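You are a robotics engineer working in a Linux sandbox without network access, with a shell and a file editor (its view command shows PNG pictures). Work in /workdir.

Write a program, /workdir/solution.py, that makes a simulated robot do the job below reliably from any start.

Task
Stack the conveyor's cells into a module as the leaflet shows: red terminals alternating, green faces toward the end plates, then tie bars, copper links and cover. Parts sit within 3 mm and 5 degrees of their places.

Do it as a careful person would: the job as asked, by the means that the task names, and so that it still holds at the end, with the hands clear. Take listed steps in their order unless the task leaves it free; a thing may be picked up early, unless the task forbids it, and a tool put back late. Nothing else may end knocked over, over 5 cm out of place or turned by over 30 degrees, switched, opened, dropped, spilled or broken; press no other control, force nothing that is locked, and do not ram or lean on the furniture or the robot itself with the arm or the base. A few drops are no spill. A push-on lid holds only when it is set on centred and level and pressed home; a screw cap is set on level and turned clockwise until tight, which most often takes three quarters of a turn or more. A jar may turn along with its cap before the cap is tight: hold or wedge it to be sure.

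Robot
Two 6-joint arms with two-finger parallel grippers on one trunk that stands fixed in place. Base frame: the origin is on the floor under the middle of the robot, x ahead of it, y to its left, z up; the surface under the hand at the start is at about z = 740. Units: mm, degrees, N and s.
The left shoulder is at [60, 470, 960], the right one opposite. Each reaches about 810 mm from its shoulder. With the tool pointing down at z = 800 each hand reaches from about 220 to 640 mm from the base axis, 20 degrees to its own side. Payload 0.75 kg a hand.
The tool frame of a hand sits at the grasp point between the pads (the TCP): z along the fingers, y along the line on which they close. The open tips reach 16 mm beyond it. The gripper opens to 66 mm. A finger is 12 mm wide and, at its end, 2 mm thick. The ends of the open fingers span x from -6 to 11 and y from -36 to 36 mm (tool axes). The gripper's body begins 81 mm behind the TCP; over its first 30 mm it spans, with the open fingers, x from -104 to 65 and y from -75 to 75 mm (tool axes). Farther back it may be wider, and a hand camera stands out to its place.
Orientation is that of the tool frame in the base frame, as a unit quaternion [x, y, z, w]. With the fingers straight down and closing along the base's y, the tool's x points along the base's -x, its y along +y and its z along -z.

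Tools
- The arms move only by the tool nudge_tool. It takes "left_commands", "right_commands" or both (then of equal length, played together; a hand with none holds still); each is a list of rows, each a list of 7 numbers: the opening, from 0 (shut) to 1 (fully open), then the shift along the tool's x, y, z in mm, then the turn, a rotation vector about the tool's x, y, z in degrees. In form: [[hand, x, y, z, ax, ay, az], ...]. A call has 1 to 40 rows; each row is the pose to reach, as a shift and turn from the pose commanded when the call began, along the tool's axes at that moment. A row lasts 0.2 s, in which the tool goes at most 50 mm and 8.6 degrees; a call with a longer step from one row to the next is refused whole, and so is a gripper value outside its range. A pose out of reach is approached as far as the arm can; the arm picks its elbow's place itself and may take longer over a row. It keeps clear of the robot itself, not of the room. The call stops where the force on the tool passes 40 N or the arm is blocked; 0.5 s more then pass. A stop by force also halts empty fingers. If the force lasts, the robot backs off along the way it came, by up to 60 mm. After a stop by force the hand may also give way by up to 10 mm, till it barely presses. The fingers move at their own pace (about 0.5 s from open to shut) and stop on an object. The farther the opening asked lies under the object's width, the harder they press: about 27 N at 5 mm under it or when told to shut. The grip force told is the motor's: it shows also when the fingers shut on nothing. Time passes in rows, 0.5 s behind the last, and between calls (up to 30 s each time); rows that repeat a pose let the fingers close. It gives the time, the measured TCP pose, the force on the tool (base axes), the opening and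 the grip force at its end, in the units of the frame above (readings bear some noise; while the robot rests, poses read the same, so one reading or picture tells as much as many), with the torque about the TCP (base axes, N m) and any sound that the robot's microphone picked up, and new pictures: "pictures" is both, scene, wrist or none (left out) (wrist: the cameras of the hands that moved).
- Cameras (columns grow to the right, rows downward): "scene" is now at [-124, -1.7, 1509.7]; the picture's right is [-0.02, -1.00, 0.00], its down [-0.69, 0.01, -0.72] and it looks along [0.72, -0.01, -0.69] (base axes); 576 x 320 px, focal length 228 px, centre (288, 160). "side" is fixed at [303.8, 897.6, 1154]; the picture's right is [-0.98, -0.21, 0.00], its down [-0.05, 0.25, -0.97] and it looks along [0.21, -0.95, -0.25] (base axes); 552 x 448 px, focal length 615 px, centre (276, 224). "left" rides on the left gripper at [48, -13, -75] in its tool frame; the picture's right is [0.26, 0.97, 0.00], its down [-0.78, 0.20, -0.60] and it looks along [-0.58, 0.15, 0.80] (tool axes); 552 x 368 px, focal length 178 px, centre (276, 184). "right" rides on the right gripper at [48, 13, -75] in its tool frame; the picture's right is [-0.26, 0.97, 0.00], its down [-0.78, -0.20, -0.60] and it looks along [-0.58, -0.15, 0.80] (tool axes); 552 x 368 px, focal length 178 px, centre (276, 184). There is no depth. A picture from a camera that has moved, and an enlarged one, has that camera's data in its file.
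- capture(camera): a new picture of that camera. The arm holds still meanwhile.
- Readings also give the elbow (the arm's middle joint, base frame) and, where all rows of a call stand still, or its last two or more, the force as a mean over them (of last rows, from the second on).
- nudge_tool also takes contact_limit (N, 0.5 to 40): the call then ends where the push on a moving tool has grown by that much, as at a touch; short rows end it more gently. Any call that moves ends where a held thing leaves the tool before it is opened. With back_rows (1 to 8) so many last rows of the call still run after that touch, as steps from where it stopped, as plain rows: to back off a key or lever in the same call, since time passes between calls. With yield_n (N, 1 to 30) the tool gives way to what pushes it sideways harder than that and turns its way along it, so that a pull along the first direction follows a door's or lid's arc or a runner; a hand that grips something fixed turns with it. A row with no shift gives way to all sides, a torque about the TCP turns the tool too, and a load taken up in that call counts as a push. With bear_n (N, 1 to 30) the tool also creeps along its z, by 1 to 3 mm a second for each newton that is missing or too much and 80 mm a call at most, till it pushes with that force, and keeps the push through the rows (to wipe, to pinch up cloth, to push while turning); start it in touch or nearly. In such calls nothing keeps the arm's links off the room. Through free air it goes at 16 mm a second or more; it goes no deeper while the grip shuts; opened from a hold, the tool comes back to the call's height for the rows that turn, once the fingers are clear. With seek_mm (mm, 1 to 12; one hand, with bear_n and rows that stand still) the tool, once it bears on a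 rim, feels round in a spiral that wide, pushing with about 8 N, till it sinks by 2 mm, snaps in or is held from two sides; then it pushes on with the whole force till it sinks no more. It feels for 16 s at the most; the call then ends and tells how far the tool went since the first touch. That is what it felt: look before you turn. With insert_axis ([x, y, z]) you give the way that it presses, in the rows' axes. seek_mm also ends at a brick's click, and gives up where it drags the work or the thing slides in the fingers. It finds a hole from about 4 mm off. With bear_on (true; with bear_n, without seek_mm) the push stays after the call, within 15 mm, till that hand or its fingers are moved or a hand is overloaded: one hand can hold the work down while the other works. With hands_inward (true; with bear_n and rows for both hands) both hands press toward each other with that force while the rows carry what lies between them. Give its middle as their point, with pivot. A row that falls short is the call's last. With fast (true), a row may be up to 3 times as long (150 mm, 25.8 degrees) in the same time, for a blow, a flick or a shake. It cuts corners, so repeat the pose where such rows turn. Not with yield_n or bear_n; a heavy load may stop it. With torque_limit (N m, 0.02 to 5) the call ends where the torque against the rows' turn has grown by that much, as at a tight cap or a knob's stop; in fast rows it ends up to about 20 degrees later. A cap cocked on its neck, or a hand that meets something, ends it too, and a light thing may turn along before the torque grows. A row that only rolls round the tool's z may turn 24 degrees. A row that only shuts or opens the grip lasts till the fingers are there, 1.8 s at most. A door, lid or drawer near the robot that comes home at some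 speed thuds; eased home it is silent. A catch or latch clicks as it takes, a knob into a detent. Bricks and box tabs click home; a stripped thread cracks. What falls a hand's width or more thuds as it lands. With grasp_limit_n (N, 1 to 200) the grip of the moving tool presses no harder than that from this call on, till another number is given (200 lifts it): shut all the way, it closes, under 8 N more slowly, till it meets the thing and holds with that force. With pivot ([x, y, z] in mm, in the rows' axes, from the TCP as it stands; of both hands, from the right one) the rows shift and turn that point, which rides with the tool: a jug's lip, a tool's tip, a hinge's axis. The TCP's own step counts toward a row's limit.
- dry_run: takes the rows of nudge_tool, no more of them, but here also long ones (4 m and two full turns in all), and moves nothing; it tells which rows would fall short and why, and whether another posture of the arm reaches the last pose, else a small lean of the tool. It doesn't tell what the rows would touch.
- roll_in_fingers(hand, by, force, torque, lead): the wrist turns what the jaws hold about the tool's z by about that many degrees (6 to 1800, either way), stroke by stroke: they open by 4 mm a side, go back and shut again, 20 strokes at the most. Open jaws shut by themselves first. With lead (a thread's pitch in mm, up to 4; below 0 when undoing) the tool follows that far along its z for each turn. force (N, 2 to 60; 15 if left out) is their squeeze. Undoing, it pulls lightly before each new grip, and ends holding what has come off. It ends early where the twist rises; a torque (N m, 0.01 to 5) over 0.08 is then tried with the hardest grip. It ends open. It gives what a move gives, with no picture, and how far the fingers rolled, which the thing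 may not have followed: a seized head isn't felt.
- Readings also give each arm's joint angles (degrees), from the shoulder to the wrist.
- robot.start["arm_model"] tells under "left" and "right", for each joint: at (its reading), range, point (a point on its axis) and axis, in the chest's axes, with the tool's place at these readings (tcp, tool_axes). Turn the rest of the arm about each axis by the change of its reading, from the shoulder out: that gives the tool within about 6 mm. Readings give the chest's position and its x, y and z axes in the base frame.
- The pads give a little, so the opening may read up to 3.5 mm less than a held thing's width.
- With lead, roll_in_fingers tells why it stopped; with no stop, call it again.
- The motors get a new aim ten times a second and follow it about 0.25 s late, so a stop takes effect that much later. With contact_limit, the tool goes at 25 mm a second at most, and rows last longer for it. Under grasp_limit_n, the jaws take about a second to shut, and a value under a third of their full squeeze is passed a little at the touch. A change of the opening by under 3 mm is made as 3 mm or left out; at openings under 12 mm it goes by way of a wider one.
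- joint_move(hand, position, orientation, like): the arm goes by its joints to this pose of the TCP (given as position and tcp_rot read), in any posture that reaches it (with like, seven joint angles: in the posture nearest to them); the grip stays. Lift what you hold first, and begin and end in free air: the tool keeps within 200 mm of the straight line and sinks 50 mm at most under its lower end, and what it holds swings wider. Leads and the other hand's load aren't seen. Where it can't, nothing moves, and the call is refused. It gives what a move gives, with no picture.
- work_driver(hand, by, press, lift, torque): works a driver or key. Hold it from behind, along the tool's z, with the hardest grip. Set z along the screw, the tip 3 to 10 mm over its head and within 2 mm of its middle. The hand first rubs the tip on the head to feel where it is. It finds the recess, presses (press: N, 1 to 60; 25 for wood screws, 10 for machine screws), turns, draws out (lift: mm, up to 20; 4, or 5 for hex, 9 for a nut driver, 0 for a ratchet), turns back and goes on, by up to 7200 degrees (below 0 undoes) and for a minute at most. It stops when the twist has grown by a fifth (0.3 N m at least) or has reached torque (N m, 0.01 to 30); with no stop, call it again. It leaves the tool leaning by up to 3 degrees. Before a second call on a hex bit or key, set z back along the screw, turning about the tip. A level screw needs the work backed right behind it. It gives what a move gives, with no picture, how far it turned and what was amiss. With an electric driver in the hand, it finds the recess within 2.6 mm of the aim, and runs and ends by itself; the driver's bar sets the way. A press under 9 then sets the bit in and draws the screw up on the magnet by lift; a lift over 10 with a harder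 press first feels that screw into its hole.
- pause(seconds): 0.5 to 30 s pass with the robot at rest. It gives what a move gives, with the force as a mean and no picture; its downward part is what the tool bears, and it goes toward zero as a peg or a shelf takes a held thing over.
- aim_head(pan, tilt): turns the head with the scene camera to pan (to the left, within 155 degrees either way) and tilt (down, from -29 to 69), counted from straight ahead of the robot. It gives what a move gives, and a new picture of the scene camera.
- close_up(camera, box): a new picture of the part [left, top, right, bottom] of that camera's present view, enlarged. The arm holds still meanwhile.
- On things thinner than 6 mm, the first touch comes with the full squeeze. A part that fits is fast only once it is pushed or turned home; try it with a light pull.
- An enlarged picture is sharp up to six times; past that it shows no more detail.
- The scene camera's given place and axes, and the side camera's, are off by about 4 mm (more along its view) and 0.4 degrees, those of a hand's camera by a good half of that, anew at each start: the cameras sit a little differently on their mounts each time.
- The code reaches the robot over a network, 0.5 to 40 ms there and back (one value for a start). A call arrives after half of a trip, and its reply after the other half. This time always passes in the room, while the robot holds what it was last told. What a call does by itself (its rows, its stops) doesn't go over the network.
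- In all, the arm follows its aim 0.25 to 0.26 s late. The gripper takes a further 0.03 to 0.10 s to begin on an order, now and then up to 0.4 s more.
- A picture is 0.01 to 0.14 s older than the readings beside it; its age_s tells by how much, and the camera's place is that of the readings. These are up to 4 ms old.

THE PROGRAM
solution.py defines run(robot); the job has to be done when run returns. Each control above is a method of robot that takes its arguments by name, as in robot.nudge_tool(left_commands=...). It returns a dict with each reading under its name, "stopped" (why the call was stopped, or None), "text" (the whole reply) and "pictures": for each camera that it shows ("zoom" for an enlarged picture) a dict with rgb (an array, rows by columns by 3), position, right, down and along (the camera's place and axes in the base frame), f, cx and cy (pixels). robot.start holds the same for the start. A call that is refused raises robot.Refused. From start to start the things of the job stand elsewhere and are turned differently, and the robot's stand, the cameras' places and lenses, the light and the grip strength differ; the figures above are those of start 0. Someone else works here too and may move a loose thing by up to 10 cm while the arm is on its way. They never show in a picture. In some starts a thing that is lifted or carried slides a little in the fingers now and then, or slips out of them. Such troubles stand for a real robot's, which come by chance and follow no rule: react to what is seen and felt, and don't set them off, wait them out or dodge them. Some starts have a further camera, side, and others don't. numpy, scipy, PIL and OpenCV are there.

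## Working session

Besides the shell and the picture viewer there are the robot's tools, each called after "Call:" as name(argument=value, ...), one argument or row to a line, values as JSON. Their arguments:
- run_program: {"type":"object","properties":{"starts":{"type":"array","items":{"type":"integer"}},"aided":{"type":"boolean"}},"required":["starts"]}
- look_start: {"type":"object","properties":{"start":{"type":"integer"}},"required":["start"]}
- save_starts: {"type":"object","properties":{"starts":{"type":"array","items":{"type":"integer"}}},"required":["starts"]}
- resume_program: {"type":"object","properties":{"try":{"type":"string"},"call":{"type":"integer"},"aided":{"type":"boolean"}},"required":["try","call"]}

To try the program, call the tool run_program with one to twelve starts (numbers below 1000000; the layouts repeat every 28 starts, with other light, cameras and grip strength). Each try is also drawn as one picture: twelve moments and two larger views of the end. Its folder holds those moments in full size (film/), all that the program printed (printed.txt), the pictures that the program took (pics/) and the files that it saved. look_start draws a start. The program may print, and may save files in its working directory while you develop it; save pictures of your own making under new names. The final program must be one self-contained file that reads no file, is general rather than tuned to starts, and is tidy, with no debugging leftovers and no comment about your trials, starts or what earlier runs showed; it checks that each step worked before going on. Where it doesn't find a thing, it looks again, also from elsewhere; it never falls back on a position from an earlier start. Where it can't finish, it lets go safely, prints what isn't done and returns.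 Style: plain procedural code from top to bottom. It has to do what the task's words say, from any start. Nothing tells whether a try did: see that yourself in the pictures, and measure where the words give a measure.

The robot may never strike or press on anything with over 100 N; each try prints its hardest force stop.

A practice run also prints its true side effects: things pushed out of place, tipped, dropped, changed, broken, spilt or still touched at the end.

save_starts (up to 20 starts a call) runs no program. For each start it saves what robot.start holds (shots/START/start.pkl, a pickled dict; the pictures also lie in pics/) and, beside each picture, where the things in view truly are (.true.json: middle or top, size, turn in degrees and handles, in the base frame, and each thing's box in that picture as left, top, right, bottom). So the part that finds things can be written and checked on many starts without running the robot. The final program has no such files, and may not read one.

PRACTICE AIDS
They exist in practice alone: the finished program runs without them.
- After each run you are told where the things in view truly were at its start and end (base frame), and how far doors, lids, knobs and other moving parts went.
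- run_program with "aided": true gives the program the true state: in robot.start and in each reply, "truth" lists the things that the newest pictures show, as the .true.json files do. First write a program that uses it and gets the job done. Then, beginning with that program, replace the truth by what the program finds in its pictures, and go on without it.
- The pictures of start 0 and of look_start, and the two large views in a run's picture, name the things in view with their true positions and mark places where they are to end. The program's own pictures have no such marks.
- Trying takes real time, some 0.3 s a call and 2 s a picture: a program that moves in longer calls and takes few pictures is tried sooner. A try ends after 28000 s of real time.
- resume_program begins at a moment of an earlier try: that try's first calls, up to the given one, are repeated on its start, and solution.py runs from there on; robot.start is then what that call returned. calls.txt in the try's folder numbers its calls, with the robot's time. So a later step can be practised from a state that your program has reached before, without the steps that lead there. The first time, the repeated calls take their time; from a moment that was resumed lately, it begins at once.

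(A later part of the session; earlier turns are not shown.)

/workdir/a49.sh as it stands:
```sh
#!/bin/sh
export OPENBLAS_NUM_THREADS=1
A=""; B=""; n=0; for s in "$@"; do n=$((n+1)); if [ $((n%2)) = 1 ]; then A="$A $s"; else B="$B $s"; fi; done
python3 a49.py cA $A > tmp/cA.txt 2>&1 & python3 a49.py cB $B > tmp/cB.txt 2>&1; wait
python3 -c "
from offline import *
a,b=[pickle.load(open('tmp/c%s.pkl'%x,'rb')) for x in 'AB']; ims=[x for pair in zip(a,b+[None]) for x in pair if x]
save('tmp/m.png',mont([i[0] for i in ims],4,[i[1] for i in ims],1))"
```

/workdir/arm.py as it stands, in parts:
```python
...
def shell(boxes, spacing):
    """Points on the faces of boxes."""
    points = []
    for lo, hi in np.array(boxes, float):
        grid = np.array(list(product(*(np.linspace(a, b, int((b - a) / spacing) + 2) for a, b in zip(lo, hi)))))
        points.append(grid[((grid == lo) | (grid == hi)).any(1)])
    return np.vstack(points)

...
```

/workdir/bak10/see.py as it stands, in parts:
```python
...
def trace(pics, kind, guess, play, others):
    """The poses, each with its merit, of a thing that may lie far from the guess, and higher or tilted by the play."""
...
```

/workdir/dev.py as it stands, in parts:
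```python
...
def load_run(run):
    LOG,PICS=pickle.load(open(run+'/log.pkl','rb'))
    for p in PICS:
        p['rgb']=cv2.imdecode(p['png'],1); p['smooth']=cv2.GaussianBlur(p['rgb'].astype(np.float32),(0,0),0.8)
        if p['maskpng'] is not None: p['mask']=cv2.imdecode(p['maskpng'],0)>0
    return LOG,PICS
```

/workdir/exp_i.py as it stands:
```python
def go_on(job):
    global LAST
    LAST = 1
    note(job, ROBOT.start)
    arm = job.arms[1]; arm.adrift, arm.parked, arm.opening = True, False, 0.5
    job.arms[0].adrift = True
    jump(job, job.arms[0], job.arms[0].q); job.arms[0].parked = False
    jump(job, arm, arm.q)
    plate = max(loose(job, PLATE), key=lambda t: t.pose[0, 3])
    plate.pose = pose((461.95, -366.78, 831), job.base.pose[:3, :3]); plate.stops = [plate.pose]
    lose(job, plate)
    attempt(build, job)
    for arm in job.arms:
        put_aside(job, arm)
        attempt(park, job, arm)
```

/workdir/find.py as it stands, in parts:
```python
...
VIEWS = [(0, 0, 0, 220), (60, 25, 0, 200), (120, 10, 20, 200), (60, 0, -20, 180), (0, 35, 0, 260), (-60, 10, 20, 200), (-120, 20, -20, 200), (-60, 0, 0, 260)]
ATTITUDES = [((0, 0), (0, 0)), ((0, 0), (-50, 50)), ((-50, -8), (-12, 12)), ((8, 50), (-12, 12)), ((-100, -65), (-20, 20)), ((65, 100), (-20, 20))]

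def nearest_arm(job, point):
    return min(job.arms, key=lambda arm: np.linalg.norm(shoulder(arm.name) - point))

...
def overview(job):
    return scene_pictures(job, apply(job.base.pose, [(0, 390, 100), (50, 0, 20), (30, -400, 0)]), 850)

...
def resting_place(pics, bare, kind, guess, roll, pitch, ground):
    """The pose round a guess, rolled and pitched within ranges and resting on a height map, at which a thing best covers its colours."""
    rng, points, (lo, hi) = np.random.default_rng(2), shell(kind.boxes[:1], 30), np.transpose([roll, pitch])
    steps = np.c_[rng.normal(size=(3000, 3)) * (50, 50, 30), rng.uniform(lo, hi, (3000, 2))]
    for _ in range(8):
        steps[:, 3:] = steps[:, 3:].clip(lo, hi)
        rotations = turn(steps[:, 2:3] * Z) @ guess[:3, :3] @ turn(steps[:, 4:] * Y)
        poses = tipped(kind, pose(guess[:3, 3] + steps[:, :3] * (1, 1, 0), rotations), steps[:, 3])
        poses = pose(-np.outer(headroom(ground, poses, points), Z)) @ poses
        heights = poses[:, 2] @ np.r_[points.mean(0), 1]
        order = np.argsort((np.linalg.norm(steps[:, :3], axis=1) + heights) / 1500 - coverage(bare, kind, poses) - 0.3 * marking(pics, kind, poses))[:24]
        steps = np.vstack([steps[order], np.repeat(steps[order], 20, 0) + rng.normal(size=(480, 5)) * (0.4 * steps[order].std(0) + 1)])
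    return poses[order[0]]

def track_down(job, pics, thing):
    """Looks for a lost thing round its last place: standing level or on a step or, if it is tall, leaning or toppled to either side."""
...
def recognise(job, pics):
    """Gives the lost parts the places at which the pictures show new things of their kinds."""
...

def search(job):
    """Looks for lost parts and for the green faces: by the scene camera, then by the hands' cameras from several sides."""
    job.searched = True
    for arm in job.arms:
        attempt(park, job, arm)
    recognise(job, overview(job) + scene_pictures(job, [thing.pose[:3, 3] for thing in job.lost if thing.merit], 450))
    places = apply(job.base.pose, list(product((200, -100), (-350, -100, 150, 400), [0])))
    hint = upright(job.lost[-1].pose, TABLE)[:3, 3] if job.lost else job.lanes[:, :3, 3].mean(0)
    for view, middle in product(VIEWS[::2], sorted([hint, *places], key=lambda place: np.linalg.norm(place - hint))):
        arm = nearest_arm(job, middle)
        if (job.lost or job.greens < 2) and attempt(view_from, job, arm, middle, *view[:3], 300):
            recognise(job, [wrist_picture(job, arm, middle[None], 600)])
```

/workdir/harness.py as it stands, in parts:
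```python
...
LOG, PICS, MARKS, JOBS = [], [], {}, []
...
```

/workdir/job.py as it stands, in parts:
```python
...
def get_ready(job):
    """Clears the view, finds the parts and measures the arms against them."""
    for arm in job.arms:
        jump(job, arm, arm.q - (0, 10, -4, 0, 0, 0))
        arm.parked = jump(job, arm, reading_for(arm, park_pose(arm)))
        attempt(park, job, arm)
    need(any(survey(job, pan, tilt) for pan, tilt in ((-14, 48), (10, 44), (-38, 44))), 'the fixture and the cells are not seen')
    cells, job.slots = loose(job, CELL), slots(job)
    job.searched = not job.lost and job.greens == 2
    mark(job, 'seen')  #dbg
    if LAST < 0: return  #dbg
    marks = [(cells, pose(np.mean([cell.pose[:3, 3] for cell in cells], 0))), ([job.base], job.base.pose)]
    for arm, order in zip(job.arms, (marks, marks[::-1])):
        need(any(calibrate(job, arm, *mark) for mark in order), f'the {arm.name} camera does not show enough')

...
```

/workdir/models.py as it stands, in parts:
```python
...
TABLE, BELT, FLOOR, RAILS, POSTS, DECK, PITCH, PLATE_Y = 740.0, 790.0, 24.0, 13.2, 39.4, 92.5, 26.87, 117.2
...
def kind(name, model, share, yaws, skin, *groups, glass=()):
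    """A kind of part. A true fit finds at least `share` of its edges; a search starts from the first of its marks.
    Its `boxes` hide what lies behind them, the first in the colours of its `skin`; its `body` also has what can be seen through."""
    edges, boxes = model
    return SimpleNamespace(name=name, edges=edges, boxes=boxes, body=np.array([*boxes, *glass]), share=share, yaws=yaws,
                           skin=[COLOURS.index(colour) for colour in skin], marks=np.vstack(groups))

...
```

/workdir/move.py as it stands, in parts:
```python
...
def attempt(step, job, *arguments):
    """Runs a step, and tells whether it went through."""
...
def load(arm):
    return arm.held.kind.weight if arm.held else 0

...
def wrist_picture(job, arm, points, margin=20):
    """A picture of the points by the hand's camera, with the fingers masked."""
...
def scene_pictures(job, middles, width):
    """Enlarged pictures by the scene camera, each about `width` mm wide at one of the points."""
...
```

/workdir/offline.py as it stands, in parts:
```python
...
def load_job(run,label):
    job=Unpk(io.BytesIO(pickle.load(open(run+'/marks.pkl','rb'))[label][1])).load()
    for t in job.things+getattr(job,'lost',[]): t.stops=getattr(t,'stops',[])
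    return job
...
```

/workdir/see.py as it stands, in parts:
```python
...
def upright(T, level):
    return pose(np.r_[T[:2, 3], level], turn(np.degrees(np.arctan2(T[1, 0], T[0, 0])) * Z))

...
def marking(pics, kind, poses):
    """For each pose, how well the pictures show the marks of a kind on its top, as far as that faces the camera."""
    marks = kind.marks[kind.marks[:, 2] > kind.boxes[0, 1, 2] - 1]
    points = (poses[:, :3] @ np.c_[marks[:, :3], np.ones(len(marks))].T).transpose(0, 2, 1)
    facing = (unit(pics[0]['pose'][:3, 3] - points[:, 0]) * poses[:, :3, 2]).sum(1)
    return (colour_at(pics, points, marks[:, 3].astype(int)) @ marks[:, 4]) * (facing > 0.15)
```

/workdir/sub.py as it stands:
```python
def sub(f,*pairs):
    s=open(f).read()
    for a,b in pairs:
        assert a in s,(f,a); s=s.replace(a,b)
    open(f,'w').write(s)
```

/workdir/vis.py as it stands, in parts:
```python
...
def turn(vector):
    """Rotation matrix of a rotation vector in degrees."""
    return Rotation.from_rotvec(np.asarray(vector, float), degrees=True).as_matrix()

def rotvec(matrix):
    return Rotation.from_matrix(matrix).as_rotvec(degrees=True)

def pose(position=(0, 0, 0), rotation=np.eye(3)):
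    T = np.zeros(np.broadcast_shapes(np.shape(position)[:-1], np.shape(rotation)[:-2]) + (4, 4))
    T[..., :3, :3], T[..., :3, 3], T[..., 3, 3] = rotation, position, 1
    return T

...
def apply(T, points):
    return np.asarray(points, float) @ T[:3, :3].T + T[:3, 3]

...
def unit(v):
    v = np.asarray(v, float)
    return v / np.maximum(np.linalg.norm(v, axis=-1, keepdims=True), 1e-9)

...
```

View /workdir/tmp/m.png

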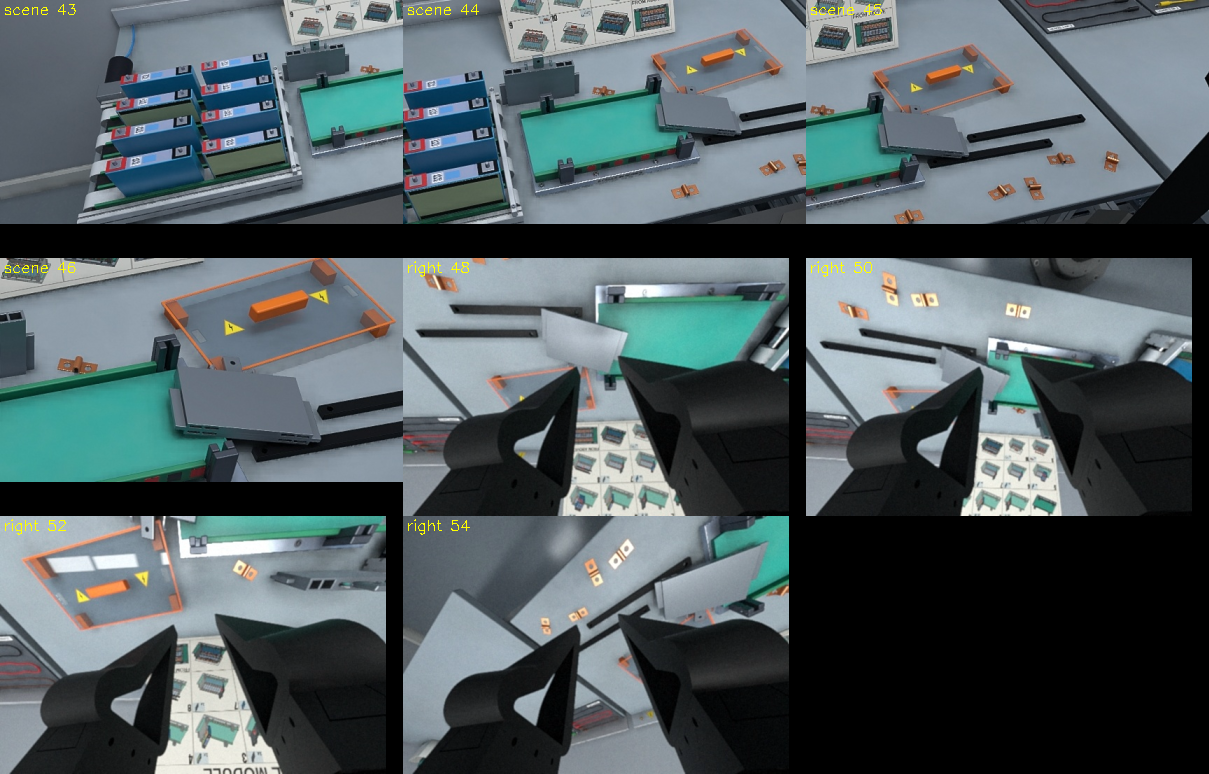

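```bash
cd /workdir && python3 - <<'E'
from sub import sub
sub('see.py', ("facing = (unit(pics[0]['pose'][:3, 3] - points[:, 0]) * poses[:, :3, 2]).sum(1)\n    return (colour_at", "facing = (unit(pics[0]['pose'][:3, 3] - poses[:, :3, 3]) * poses[:, :3, 2]).sum(1)\n    return (colour_at"))
sub('find.py', ("np.c_[rng.normal(size=(3000, 3)) * (50, 50, 30), rng.uniform(lo, hi, (3000, 2))]", "np.c_[rng.normal(size=(5000, 3)) * 50, rng.uniform(lo, hi, (5000, 2))]"))
E
cat > a51.py <<'E'
from offline import *
import find as F
job=load_job('runs/040_start117','s0'); LOG,P=load_run('runs/040_start117')
pics=[p for p in P if 43<=p['call']<=46]
thing=job.lost[-1]; thing.merit=1
t=time.time(); F.track_down(job,pics,thing); print(job.trace, time.time()-t)
job=load_job('runs/040_start117','end')
pics=[p for p in P if 128<=p['call']]
thing=job.lost[-1]; print(thing.kind.name)
t=time.time(); F.track_down(job,pics,thing); print(job.trace, time.time()-t)
E
python3 a51.py
```

```text
  trace 0.3 [ 0.57 -0.1 ] [ 427. -312.  764.] [-0. -0.] [ 462. -367.  764.] [0. 0.] [0.22] [-0.01]
  trace 0.3 [0.43 0.36] [ 451. -391.  740.] [0.   0.01] [ 439. -389.  740.] [0. 0.] [0.42] [0.05]
  trace 5 [0.46 0.22] [ 462. -365.  769.] [-0.26  0.  ] [ 462. -367.  764.] [0. 0.] [0.22] [-0.01]
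  trace 5 [0.33 0.11] [ 447. -362.  820.] [0.1  0.24] [ 462. -367.  831.] [0. 0.] [0.05] [0.]
  trace 5 [0.37 0.39] [ 429. -399.  766.] [-0.01 -0.03] [ 439. -389.  764.] [0. 0.] [0.48] [0.06]
  trace 5 [0.3  0.28] [ 421. -343.  818.] [-0.64  0.21] [ 415. -345.  812.] [0.77 0.  ] [0.47] [0.25]
  trace 5 [0.45 0.46] [ 400. -402.  775.] [-0.13 -0.83] [ 396. -384.  769.] [-0.13 -0.75] [0.73] [0.]
  trace 5 [0.42 0.64] [ 390. -384.  772.] [-0.02 -0.76] [ 391. -373.  770.] [0.07 0.74] [0.72] [0.]
  trace 5 [0.89 0.57] [ 410. -412.  769.] [-0.16 -0.99] [ 405. -394.  773.] [-0.02 -0.99] [0.71] [0.]
  trace 5 [0.47 0.52] [ 412. -376.  776.] [ 0.11 -0.95] [ 412. -369.  773.] [0.05 0.91] [0.69] [-0.]
FOUND end plate [ 410.33 -412.01  769.42] 91 [-51.62 -45.23 -61.58 -55.84  82.43 -71.99]
(np.float64(0.8930057973236023), array([[  -0.22,    0.02,    0.97,  410.33],
       [  -0.96,    0.15,   -0.22, -412.01],
       [  -0.16,   -0.99,   -0.01,  769.42],
       [   0.  ,    0.  ,    0.  ,    1.  ]])) 14.236879110336304
copper link
  trace 0.3 [0.94 0.97] [ 586. -262.  740.] [-0. -0.] [ 587. -262.  740.] [0. 0.] [1.] [0.]
  trace 0.3 [0.94 0.96] [ 586. -262.  740.] [0. 0.] [ 586. -261.  740.] [0. 0.] [1.35] [0.]
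  trace 5 [0.87 0.96] [ 587. -262.  739.] [-0.   -0.01] [ 587. -262.  740.] [0. 0.] [1.] [0.]
  trace 5 [0.87 0.96] [ 582. -261.  744.] [-0.01  0.01] [ 587. -262.  759.] [-0.01 -0.  ] [-0.4] [0.]
  trace 5 [0.84 1.13] [ 584. -261.  743.] [0.17 0.03] [ 586. -261.  740.] [0. 0.] [1.35] [0.]
  trace 5 [0.69 0.83] [ 582. -258.  740.] [0.01 0.02] [ 586. -261.  740.] [0.04 0.  ] [1.35] [0.]
FOUND copper link [ 586.23 -261.98  739.98] 0 [  -0.88   -0.03  -18.89   -0.08   -0.83 -179.75]
(np.float64(0.940310794108083), array([[  -0.46,    0.89,   -0.  ,  586.23],
       [  -0.89,   -0.46,    0.  , -261.98],
       [   0.  ,    0.  ,    1.  ,  739.98],
       [   0.  ,    0.  ,    0.  ,    1.  ]])) 4.051169395446777
```

```bash
cd /workdir && python3 - <<'E'
from sub import sub
sub('find.py', ("rng, points, (lo, hi) = np.random.default_rng(2), shell(kind.boxes[:1], 30), np.transpose([roll, pitch])", "points, (lo, hi) = shell(kind.boxes[:1], 30), np.transpose([roll, pitch])"),
 ("np.c_[rng.normal(size=(5000, 3)) * 50, rng.uniform(lo, hi, (5000, 2))]", "np.c_[DICE.normal(size=(5000, 3)) * 50, DICE.uniform(lo, hi, (5000, 2))]"),
 ("+ rng.normal(size=(480, 5))", "+ DICE.normal(size=(480, 5))"),
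 ("((65, 100), (-20, 20))]\n", "((65, 100), (-20, 20))]\nDICE = np.random.default_rng(2)\n"),
 ('''    """Looks for lost parts and for the green faces: by the scene camera, then by the hands' cameras from several sides."""
    job.searched = True
    for arm in job.arms:
        attempt(park, job, arm)
    recognise(job, overview(job) + scene_pictures(job, [thing.pose[:3, 3] for thing in job.lost if thing.merit], 450))
    places = apply(job.base.pose, list(product((200, -100), (-350, -100, 150, 400), [0])))
    hint = upright(job.lost[-1].pose, TABLE)[:3, 3] if job.lost else job.lanes[:, :3, 3].mean(0)
    for view, middle in product(VIEWS[::2], sorted([hint, *places], key=lambda place: np.linalg.norm(place - hint))):
        arm = nearest_arm(job, middle)
        if (job.lost or job.greens < 2) and attempt(view_from, job, arm, middle, *view[:3], 300):
            recognise(job, [wrist_picture(job, arm, middle[None], 600)])
''','''    """Looks for lost parts and for the green faces: by the scene camera and by the hands' cameras from several sides, in turns."""
    job.searched, places = True, apply(job.base.pose, list(product((200, -100), (-350, -100, 150, 400), [0])))
    for view in VIEWS[::2]:
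        if not wanting(job):
            break
        for arm in job.arms:
            attempt(park, job, arm)
        recognise(job, overview(job) + scene_pictures(job, [thing.pose[:3, 3] for thing in job.lost if thing.merit], 450))
        hint = upright(job.lost[-1].pose, TABLE)[:3, 3] if job.lost else job.lanes[:, :3, 3].mean(0)
        for middle in sorted([hint, *places], key=lambda place: np.linalg.norm(place - hint)):
            arm = nearest_arm(job, middle)
            if wanting(job) and attempt(view_from, job, arm, middle, *view[:3], 300):
                recognise(job, [wrist_picture(job, arm, middle[None], 600)])
'''),
 ("def search(job):", "def wanting(job):\n    return bool(job.lost) or job.greens < 2\n\ndef search(job):"),
)
sub('job.py', ("job.searched = not job.lost and job.greens == 2", "job.searched = not wanting(job)"))
E
cat > a51.py <<'E'
from offline import *
import find as F
LOG,P=load_run('runs/040_start117')
pics=[p for p in P if 43<=p['call']<=46]
for k in range(6):
    job=load_job('runs/040_start117','s0'); thing=job.lost[-1]; thing.merit=1
    F.track_down(job,pics,thing); print('=>',job.trace[0], job.trace[1][:3,3])
E
python3 a51.py | grep "=>"
python3 build.py -resume runs/039_start117 s0 vis.py models.py arm.py see.py move.py plan.py hand.py find.py job.py exp_i.py
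```

```text
=> 0.542909110212392 [ 381.91 -401.18  766.77]
=> 0.8950353672676878 [ 410.01 -411.81  769.85]
=> 0.6009584743524631 [ 386.18 -393.78  777.86]
=> 0.46827589140597586 [ 396.96 -388.98  772.49]
=> 0.4648031410242568 [ 402.2  -375.43  781.88]
=> 0.48235078493142974 [ 411.36 -375.57  777.92]
resume at call 38
```

```bash
cd /workdir && (time ./a49.sh 32 32 32 32 32 32 0 0 3 3 4 4 10 10 11 11 12 12 18 18 19 19 23 23 28 28 30 30) 2>&1 | grep real; cat tmp/cA.txt tmp/cB.txt | grep -v -E "trace|FOUND" | paste - - | cut -c1-160 | sort -n
```

```text
real	2m26.779s
0 029_start13 cell [381.83 253.3  927.99]	   => 0.71 [373. 254. 820.] [-0.04 -1.  ] 7.8s
0 029_start13 cell [381.83 253.3  927.99]	   => 0.71 [373. 254. 820.] [-0.04 -1.  ] 7.8s
3 030_start39 end plate [ 445.53 -160.89  913.23]	   => 0.88 [ 434. -146.  764.] [0. 0.] 8.4s
3 030_start39 end plate [ 445.53 -160.89  913.23]	   => 0.88 [ 434. -146.  764.] [0. 0.] 8.6s
4 030_start39 cell [ 460.7  -220.03  785.52]	   => 0.84 [ 469. -217.  784.] [-0.23 -0.11] 8.8s
4 030_start39 cell [ 460.7  -220.03  785.52]	   => 0.84 [ 469. -217.  784.] [-0.23 -0.11] 9.0s
10 032_start36 end plate [654.38 -44.77 739.49]	   => 0.69 [691. -51. 763.] [-0.1   0.99] 6.3s
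10 032_start36 end plate [654.38 -44.77 739.49]	   => 0.69 [691. -51. 763.] [-0.1   0.99] 6.4s
11 032_start47 cell [ 330.01 -140.03  766.39]	   => 0.75 [352. -61. 821.] [-0.05  1.  ] 9.3s
11 032_start47 cell [ 330.01 -140.03  766.39]	   => 0.75 [352. -61. 821.] [-0.05  1.  ] 9.3s
12 032_start47 cell [387.73  77.85 814.38]	   => 0.69 [355. -65. 817.] [-0.  1.] 7.6s
12 032_start47 cell [387.73  77.85 814.38]	   => 0.69 [355. -65. 817.] [-0.  1.] 7.6s
18 034_start69 cell [343.15 260.92 822.66]	   => 0.71 [339. 264. 790.] [-0. -0.] 7.1s
18 034_start69 cell [343.15 260.92 822.66]	   => 0.71 [339. 264. 790.] [-0. -0.] 7.3s
19 034_start75 cell [ 384.28 -134.5   782.61]	   => 0.72 [ 368. -114.  751.] [-0.01 -1.  ] 10.0s
19 034_start75 cell [ 384.28 -134.5   782.61]	   => 0.72 [ 368. -114.  751.] [-0.01 -1.  ] 10.0s
23 038_start12 cell [455.17  90.63 812.  ]	   => 0.77 [455.  91. 817.] [-0.01 -1.  ] 12.1s
23 038_start12 cell [455.17  90.63 812.  ]	   => 0.77 [455.  91. 817.] [-0.01 -1.  ] 12.3s
28 039_start115 cell [514.88  10.84 857.88]	   => 0.72 [514.  18. 815.] [-0.07 -1.  ] 13.8s
28 039_start115 cell [514.88  10.84 857.88]	   => 0.72 [514.  18. 815.] [-0.07 -1.  ] 13.8s
30 039_start117 end plate [ 462. -367.  831.]	   => 0.87 [ 406. -409.  775.] [-0.16 -0.99] 14.3s
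30 039_start117 end plate [ 462. -367.  831.]	   => 0.87 [ 406. -409.  775.] [-0.16 -0.99] 14.4s
32 039_start119 cell [305.73 225.99 838.85]	   => 0.47 [279. 236. 793.] [-0.43  0.03] 12.8s
32 039_start119 cell [305.73 225.99 838.85]	   => 0.47 [279. 236. 793.] [-0.43  0.03] 12.8s
32 039_start119 cell [305.73 225.99 838.85]	   => 0.89 [288. 238. 793.] [0.77 0.04] 11.8s
32 039_start119 cell [305.73 225.99 838.85]	   => 0.89 [288. 238. 793.] [0.77 0.04] 11.8s
32 039_start119 cell [305.73 225.99 838.85]	   => 0.89 [288. 238. 793.] [0.77 0.04] 12.5s
32 039_start119 cell [305.73 225.99 838.85]	   => 0.89 [288. 238. 793.] [0.77 0.04] 12.6s
```

View /workdir/tmp/m.png

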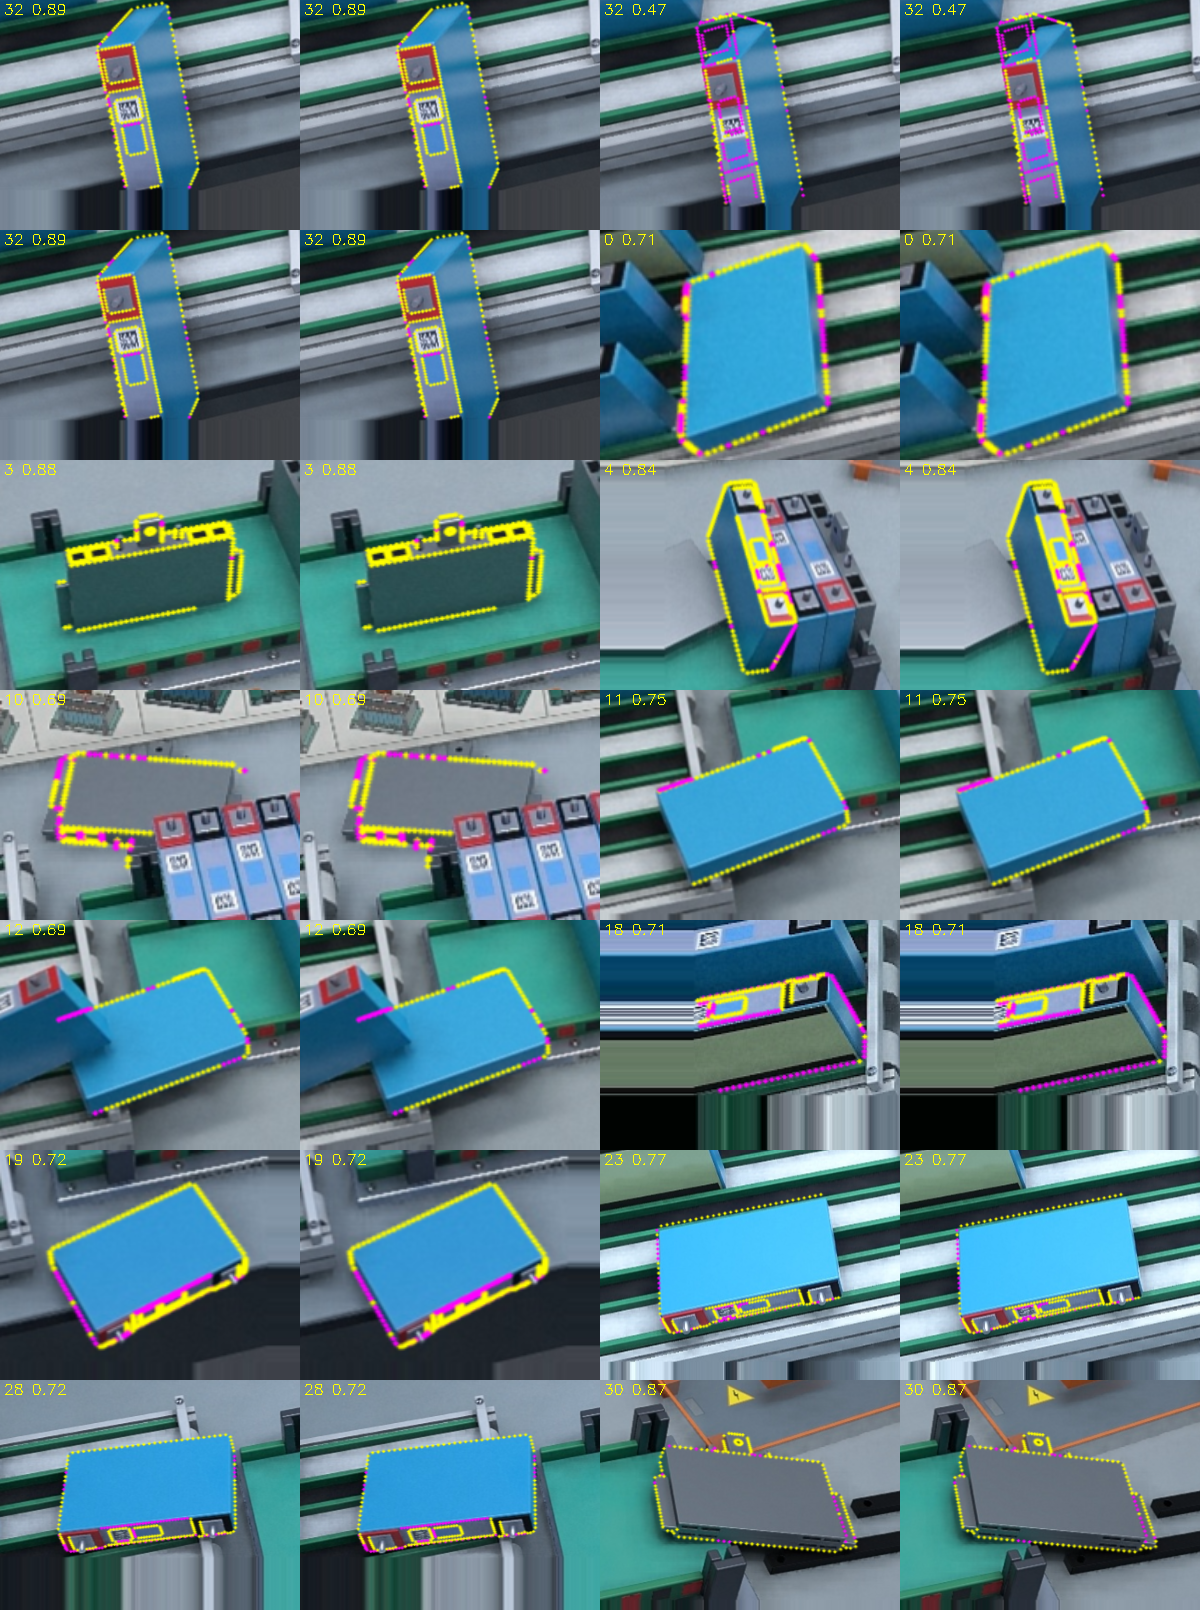

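```bash
cd /workdir && grep -A11 -E "^(18|32) " tmp/cA.txt | cut -c1-150
```

```text
32 039_start119 cell [305.73 225.99 838.85]
  trace 0.3 [0.5  0.18] [247. 236. 790.] [0. 0.] [306. 226. 790.] [0. 0.] [-0.01] [0.]
  trace 0.3 [0.4  0.21] [288. 243. 790.] [-0.    0.01] [283. 237. 790.] [0. 0.] [0.19] [-0.21]
  trace 5 [0.4  0.07] [278. 236. 794.] [0.06 0.22] [306. 226. 790.] [0. 0.] [-0.01] [0.]
  trace 5 [0.28 0.09] [299. 231. 839.] [-0.    0.24] [306. 226. 839.] [-0.02  0.14] [0.06] [-0.23]
  trace 5 [0.36 0.08] [272. 234. 802.] [0.04 0.23] [283. 237. 798.] [0. 0.] [0.23] [0.]
  trace 5 [0.89 0.29] [288. 238. 793.] [0.77 0.04] [304. 237. 809.] [0.74 0.  ] [0.24] [0.33]
  trace 5 [0.41 0.23] [273. 235. 793.] [-0.1   0.06] [283. 230. 800.] [ 0.21 -0.38] [0.39] [0.03]
  trace 5 [0.34 0.01] [253. 262. 798.] [-0.22 -0.54] [269. 255. 805.] [0.2  0.75] [0.3] [0.16]
  trace 5 [0.3  0.03] [283. 219. 818.] [-0.15  0.95] [297. 204. 813.] [ 0.19 -0.92] [0.22] [-0.]
  trace 5 [ 0.23 -0.03] [264. 283. 799.] [0.33 0.84] [272. 274. 805.] [0.33 0.89] [0.39] [0.]
FOUND cell [288.08 238.35 792.6 ] 50 [-17.65  12.36 -46.25  -5.22 -51.19  -6.73]
--
32 039_start119 cell [305.73 225.99 838.85]
  trace 0.3 [0.5  0.18] [247. 236. 790.] [0. 0.] [306. 226. 790.] [0. 0.] [-0.01] [0.]
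  trace 0.3 [0.4  0.21] [287. 242. 790.] [0.   0.01] [283. 238. 790.] [0. 0.] [0.21] [0.]
  trace 5 [0.4  0.07] [278. 236. 794.] [0.06 0.22] [306. 226. 790.] [0. 0.] [-0.01] [0.]
  trace 5 [0.28 0.09] [299. 231. 839.] [-0.    0.24] [306. 226. 839.] [-0.02  0.14] [0.06] [-0.23]
  trace 5 [0.36 0.08] [269. 232. 805.] [0.03 0.23] [283. 238. 798.] [0. 0.] [0.23] [0.]
  trace 5 [0.49 0.27] [279. 236. 793.] [-0.43  0.03] [281. 239. 793.] [0.32 0.  ] [0.23] [0.06]
  trace 5 [0.44 0.24] [272. 235. 791.] [-0.15  0.06] [284. 232. 800.] [ 0.21 -0.38] [0.39] [0.03]
  trace 5 [ 0.32 -0.05] [269. 260. 812.] [0.07 0.52] [270. 259. 805.] [0.21 0.73] [0.33] [0.]
  trace 5 [ 0.26 -0.21] [294. 199. 808.] [-0.07  0.95] [323. 209. 816.] [ 0.13 -0.94] [0.3] [0.]
  trace 5 [0.28 0.17] [259. 266. 794.] [-0.11 -0.76] [273. 271. 807.] [0.22 0.89] [0.36] [0.17]
   => 0.47 [279. 236. 793.] [-0.43  0.03] 12.8s
32 039_start119 cell [305.73 225.99 838.85]
  trace 0.3 [0.5  0.18] [247. 236. 790.] [0. 0.] [306. 226. 790.] [0. 0.] [-0.01] [0.]
  trace 0.3 [0.4  0.21] [288. 243. 790.] [-0.    0.01] [283. 236. 790.] [0. 0.] [0.19] [-0.22]
  trace 5 [0.4  0.07] [278. 236. 794.] [0.06 0.22] [306. 226. 790.] [0. 0.] [-0.01] [0.]
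  trace 5 [0.28 0.09] [299. 231. 839.] [-0.    0.24] [306. 226. 839.] [-0.02  0.14] [0.06] [-0.23]
  trace 5 [0.36 0.08] [272. 234. 802.] [0.04 0.23] [283. 236. 798.] [0. 0.] [0.23] [0.]
  trace 5 [0.89 0.29] [288. 238. 793.] [0.77 0.04] [303. 238. 809.] [0.73 0.  ] [0.23] [0.33]
  trace 5 [0.41 0.23] [273. 235. 793.] [-0.09  0.06] [282. 233. 800.] [ 0.19 -0.35] [0.38] [0.03]
  trace 5 [0.34 0.02] [266. 252. 812.] [0.04 0.45] [269. 245. 805.] [0.11 0.62] [0.31] [-0.01]
  trace 5 [ 0.28 -0.09] [292. 222. 810.] [-0.09  0.97] [298. 223. 813.] [ 0.14 -0.97] [0.18] [0.]
  trace 5 [ 0.31 -0.16] [253. 303. 801.] [0.5  0.82] [269. 286. 805.] [0.32 0.89] [0.33] [0.24]
FOUND cell [288.05 238.33 792.64] 50 [-17.68  12.34 -46.21  -5.22 -51.19  -6.73]
--
18 034_start69 cell [343.15 260.92 822.66]
  trace 0.3 [0.71 0.33] [339. 264. 790.] [-0. -0.] [343. 261. 790.] [0. 0.] [0.49] [0.45]
  trace 0.3 [0.71 0.32] [339. 264. 790.] [ 0. -0.] [330. 261. 790.] [0. 0.] [0.29] [0.4]
  trace 5 [0.71 0.41] [340. 261. 795.] [-0.01 -0.05] [343. 261. 790.] [0. 0.] [0.49] [0.45]
  trace 5 [0.67 0.4 ] [327. 246. 817.] [-0.07 -0.1 ] [343. 261. 823.] [0. 0.] [0.31] [0.]
  trace 5 [0.7 0.4] [339. 260. 796.] [-0.02 -0.06] [330. 261. 798.] [0. 0.] [0.54] [1.]
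  trace 5 [0.71 0.4 ] [339. 260. 796.] [-0.02 -0.05] [330. 261. 799.] [0.01 0.  ] [0.53] [1.]
  trace 5 [0.71 0.4 ] [339. 260. 796.] [-0.02 -0.06] [339. 261. 803.] [ 0.03 -0.15] [0.42] [0.95]
  trace 5 [0.7 0.4] [338. 260. 797.] [-0.02 -0.05] [325. 260. 801.] [0.01 0.14] [0.52] [0.83]
  trace 5 [0.59 0.45] [366. 260. 810.] [-0.1   0.92] [380. 268. 821.] [ 0.13 -0.99] [0.55] [0.13]
  trace 5 [0.56 0.34] [296. 260. 808.] [-0.05  0.99] [309. 257. 811.] [0.01 0.91] [0.58] [0.]
FOUND cell [339.04 263.86 790.06] 0 [ -4.11   2.94 -32.6    0.     0.     0.01]
```

```bash
cd /workdir && python3 - <<'E'
import pickle
from offline import *
run,n,T,pics,wrist=pickle.load(open('tmp/cases/30.pkl','rb')); print(T)
from sub import sub
sub('exp_i.py',("job.base.pose[:3, :3])","turn(%s))"%(tuple(float(x) for x in rotvec(T[:3,:3]).round(2)),)))
E
python3 build.py -resume runs/039_start117 s0 vis.py models.py arm.py see.py move.py plan.py hand.py find.py job.py exp_i.py; grep -n "plate.pose =" exp_i.py
```

```text
[[   0.31   -0.95    0.01  462.  ]
 [   0.95    0.31   -0.   -367.  ]
 [  -0.      0.01    1.    831.  ]
 [   0.      0.      0.      1.  ]]
resume at call 38
10:    plate.pose = pose((461.95, -366.78, 831), turn((0.29, 0.23, 72.02))); plate.stops = [plate.pose]
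```

Call:
resume_program(
  try="039_start117",
  call=85,
)

```text
start 117: the program ran to its end; ended at 419 s after 94 calls; force stops 0; side effects: none; picture: runs/041_start117/film.png
truly, at the start (base frame, mm): green-faced short cell middle [333.0, 67.0, 842.0], turned -180.0 degrees; short cell middle [405.0, 67.0, 842.0], turned -180.0 degrees; short cell middle [477.0, 67.0, 842.0], turned -180.0 degrees; short cell middle [549.0, 67.0, 842.0], turned -180.0 degrees; short cell middle [333.0, 233.0, 842.0], turned -180.0 degrees; short cell middle [405.0, 233.0, 842.0], turned -180.0 degrees; short cell middle [549.0, 233.0, 842.0], turned -180.0 degrees; green-faced short cell middle [477.0, 233.0, 842.0], turned -180.0 degrees; eared end plate middle [661.0, -292.0, 802.0], turned -11.0 degrees; tie bar middle [389.0, -544.0, 745.0], turned -92.0 degrees; eared end plate middle [598.0, -120.0, 802.0], turned -2.0 degrees; tie bar middle [430.0, -647.0, 745.0], turned -91.0 degrees; copper link middle [582.0, -260.0, 745.0], turned 63.0 degrees; copper link middle [444.0, -451.0, 745.0], turned -113.0 degrees; copper link middle [316.0, -761.0, 745.0], turned -42.0 degrees; copper link middle [302.0, -521.0, 745.0], turned -81.0 degrees
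truly, at the end (base frame, mm): green-faced short cell middle [333.0, 67.0, 842.0], turned -180.0 degrees; short cell middle [405.0, 67.0, 842.0], turned -180.0 degrees; short cell middle [477.0, 67.0, 842.0], turned -180.0 degrees; short cell middle [549.0, 67.0, 842.0], turned -180.0 degrees; short cell middle [333.0, 233.0, 842.0], turned -180.0 degrees; short cell middle [405.0, 233.0, 842.0], turned -180.0 degrees; short cell middle [549.0, 233.0, 842.0], turned -180.0 degrees; green-faced short cell middle [477.0, 233.0, 842.0], turned -180.0 degrees; eared end plate middle [454.0, -357.0, 826.0], turned -90.0 degrees; tie bar middle [389.0, -544.0, 745.0], turned -92.0 degrees; eared end plate middle [598.0, -120.0, 802.0], turned -2.0 degrees; tie bar middle [430.0, -647.0, 745.0], turned -91.0 degrees; copper link middle [582.0, -260.0, 745.0], turned 63.0 degrees; copper link middle [452.0, -461.0, 745.0], turned -138.0 degrees; copper link middle [316.0, -761.0, 745.0], turned -42.0 degrees; copper link middle [302.0, -521.0, 745.0], turned -81.0 degrees
```

```bash
cd /workdir; grep -v -E "trace|hunt|travel|routes" runs/041_start117/out.txt | cut -c1-190 | head -80
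```

```text
env {'OPENBLAS_NUM_THREADS': '1', 'OMP_NUM_THREADS': '1'} 2 2
scipy_openblas_set_num_threads 1
scipy_openblas_set_num_threads64_ 1
LOST end plate [ 461.95 -366.78  831.  ]
== s0 call 40 t 186 wall 1 cpu 1 {'joint_move': 1}
FOUND end plate [ 404.74 -402.07  779.82] 92 [-57.21 -35.29 -51.18  31.24  86.36   6.14]
PLAN RISE r c10 h-40 slip 30 end plate [ 404.74 -402.07  779.82]
  sight 0.75 [ 6.18 -6.08 -6.16 -0.13  1.32  1.05]
  sight 0.71 [-1.08 -3.24 -4.78  1.5  -2.79  1.42]
  gap 21.8 [ 0.95 -1.6   1.92  0.15 -1.18 -0.6 ]
  swung 21.8
  held 0.87 [ 5.29  1.21 -3.73 -0.71  4.65 -0.16] [0.11 0.08 0.07 0.06 0.09 0.07] 133 21.8
  held 0.85 [ 0.17  0.09 -0.03 -0.12  0.12  0.03] [0.13 0.08 0.08 0.06 0.11 0.07] 0 21.8
  sink 6.6 3.6
  set [-0.82 -1.06 -0.12 -0.22  0.49  0.65]
  outlook end plate 17.1 14.0
  outlook end plate 18.9 17.9
PLAN r c5 L8 q19>22 end plate [ 419.01 -278.84  764.  ]
  sight 0.95 [-1.25 -0.36 -0.54 -0.15  0.28 -0.07]
  gap 7.8 22.5 [-0.38 -0.05  0.6   0.42 -0.26 -0.  ]
  held 0.94 [ 0.39  0.18 -0.29 -0.02  0.33 -0.02] [0.49 0.39 0.24 0.28 0.3  0.09] 0 7.8
  module 0.82 [-0.55  0.15 -0.56 -0.15  0.02 -0.01] [0.14 0.23 0.39 0.13 0.17 0.06]
  held 0.92 [ 0.17  0.23 -0.19 -0.01  0.17 -0.12] [0.41 0.49 0.26 0.3  0.29 0.09] 0 7.8
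  module 0.81 [ 0.66  0.23  0.36  0.07 -0.04  0.05] [0.14 0.24 0.39 0.13 0.18 0.06]
  held 0.9 [ 0.18  0.33 -0.22 -0.07  0.18 -0.12] [0.4  0.49 0.26 0.3  0.29 0.09] 0 7.8
  before [ 0.8  -0.22  1.08 -0.03 -0.27  0.07] [14.82 18.93 91.4   2.7  76.93 15.88]
  sink 8.1 8.3
  module 0.81 [-0.02 -0.22 -0.59 -0.1   0.07 -0.09] [0.14 0.24 0.39 0.15 0.19 0.06]
  held 0.91 [-1.9   0.25  0.03 -0.01 -0.89 -0.11] [0.41 0.49 0.26 0.3  0.29 0.09] 3 7.8
  entered [-0.64 -0.54 -7.33 -0.41  0.28  0.13] -6.970657986306058
  sink 5.1 2.9
  module 0.76 [ 0.27  0.26  1.49  0.07 -0.05  0.15] [0.17 0.22 0.52 0.17 0.21 0.07]
  held 0.9 [-0.89  0.22  0.08  0.   -0.32 -0.05] [0.42 0.49 0.28 0.3  0.31 0.09] 1 7.8
  down [-1.48 -0.78 -1.56 -0.24  0.62 -0.1 ]
  sink 5.4 3.1
  module 0.76 [ 0.1  -0.2   0.62 -0.09  0.    0.06] [0.18 0.21 0.51 0.17 0.21 0.06]
  held 0.89 [ 1.1   0.16  0.59  0.01  0.75 -0.03] [0.41 0.49 0.27 0.3  0.29 0.09] 2 7.8
  down [-1.19 -0.29 -1.23 -0.27  0.8  -0.1 ]
  base 0.86 [-0.78 -0.66 -1.36 -0.16  0.11 -0.1 ] [0.1  0.12 0.28 0.1  0.14 0.04]
  RESULT end plate 0.9 [ 0.53 -0.66  0.05]
== end call 132 t 419 wall 346 cpu 89 {'joint_move': 1, 'nudge_tool': 230, 'close_up': 27}
```

```bash
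cd /workdir && ./mk && python3 lint.py | head; mkdir -p bak13 && cp vis.py models.py arm.py see.py move.py plan.py hand.py find.py job.py solution.py bak13/
```

```text
undefined ROBOT in persistent_load
undefined ROBOT in mark
undefined ROBOT in keep
undefined ROBOT in run
unused []
unused local persistent_id {'s'}
unused local persistent_load {'s'}
```

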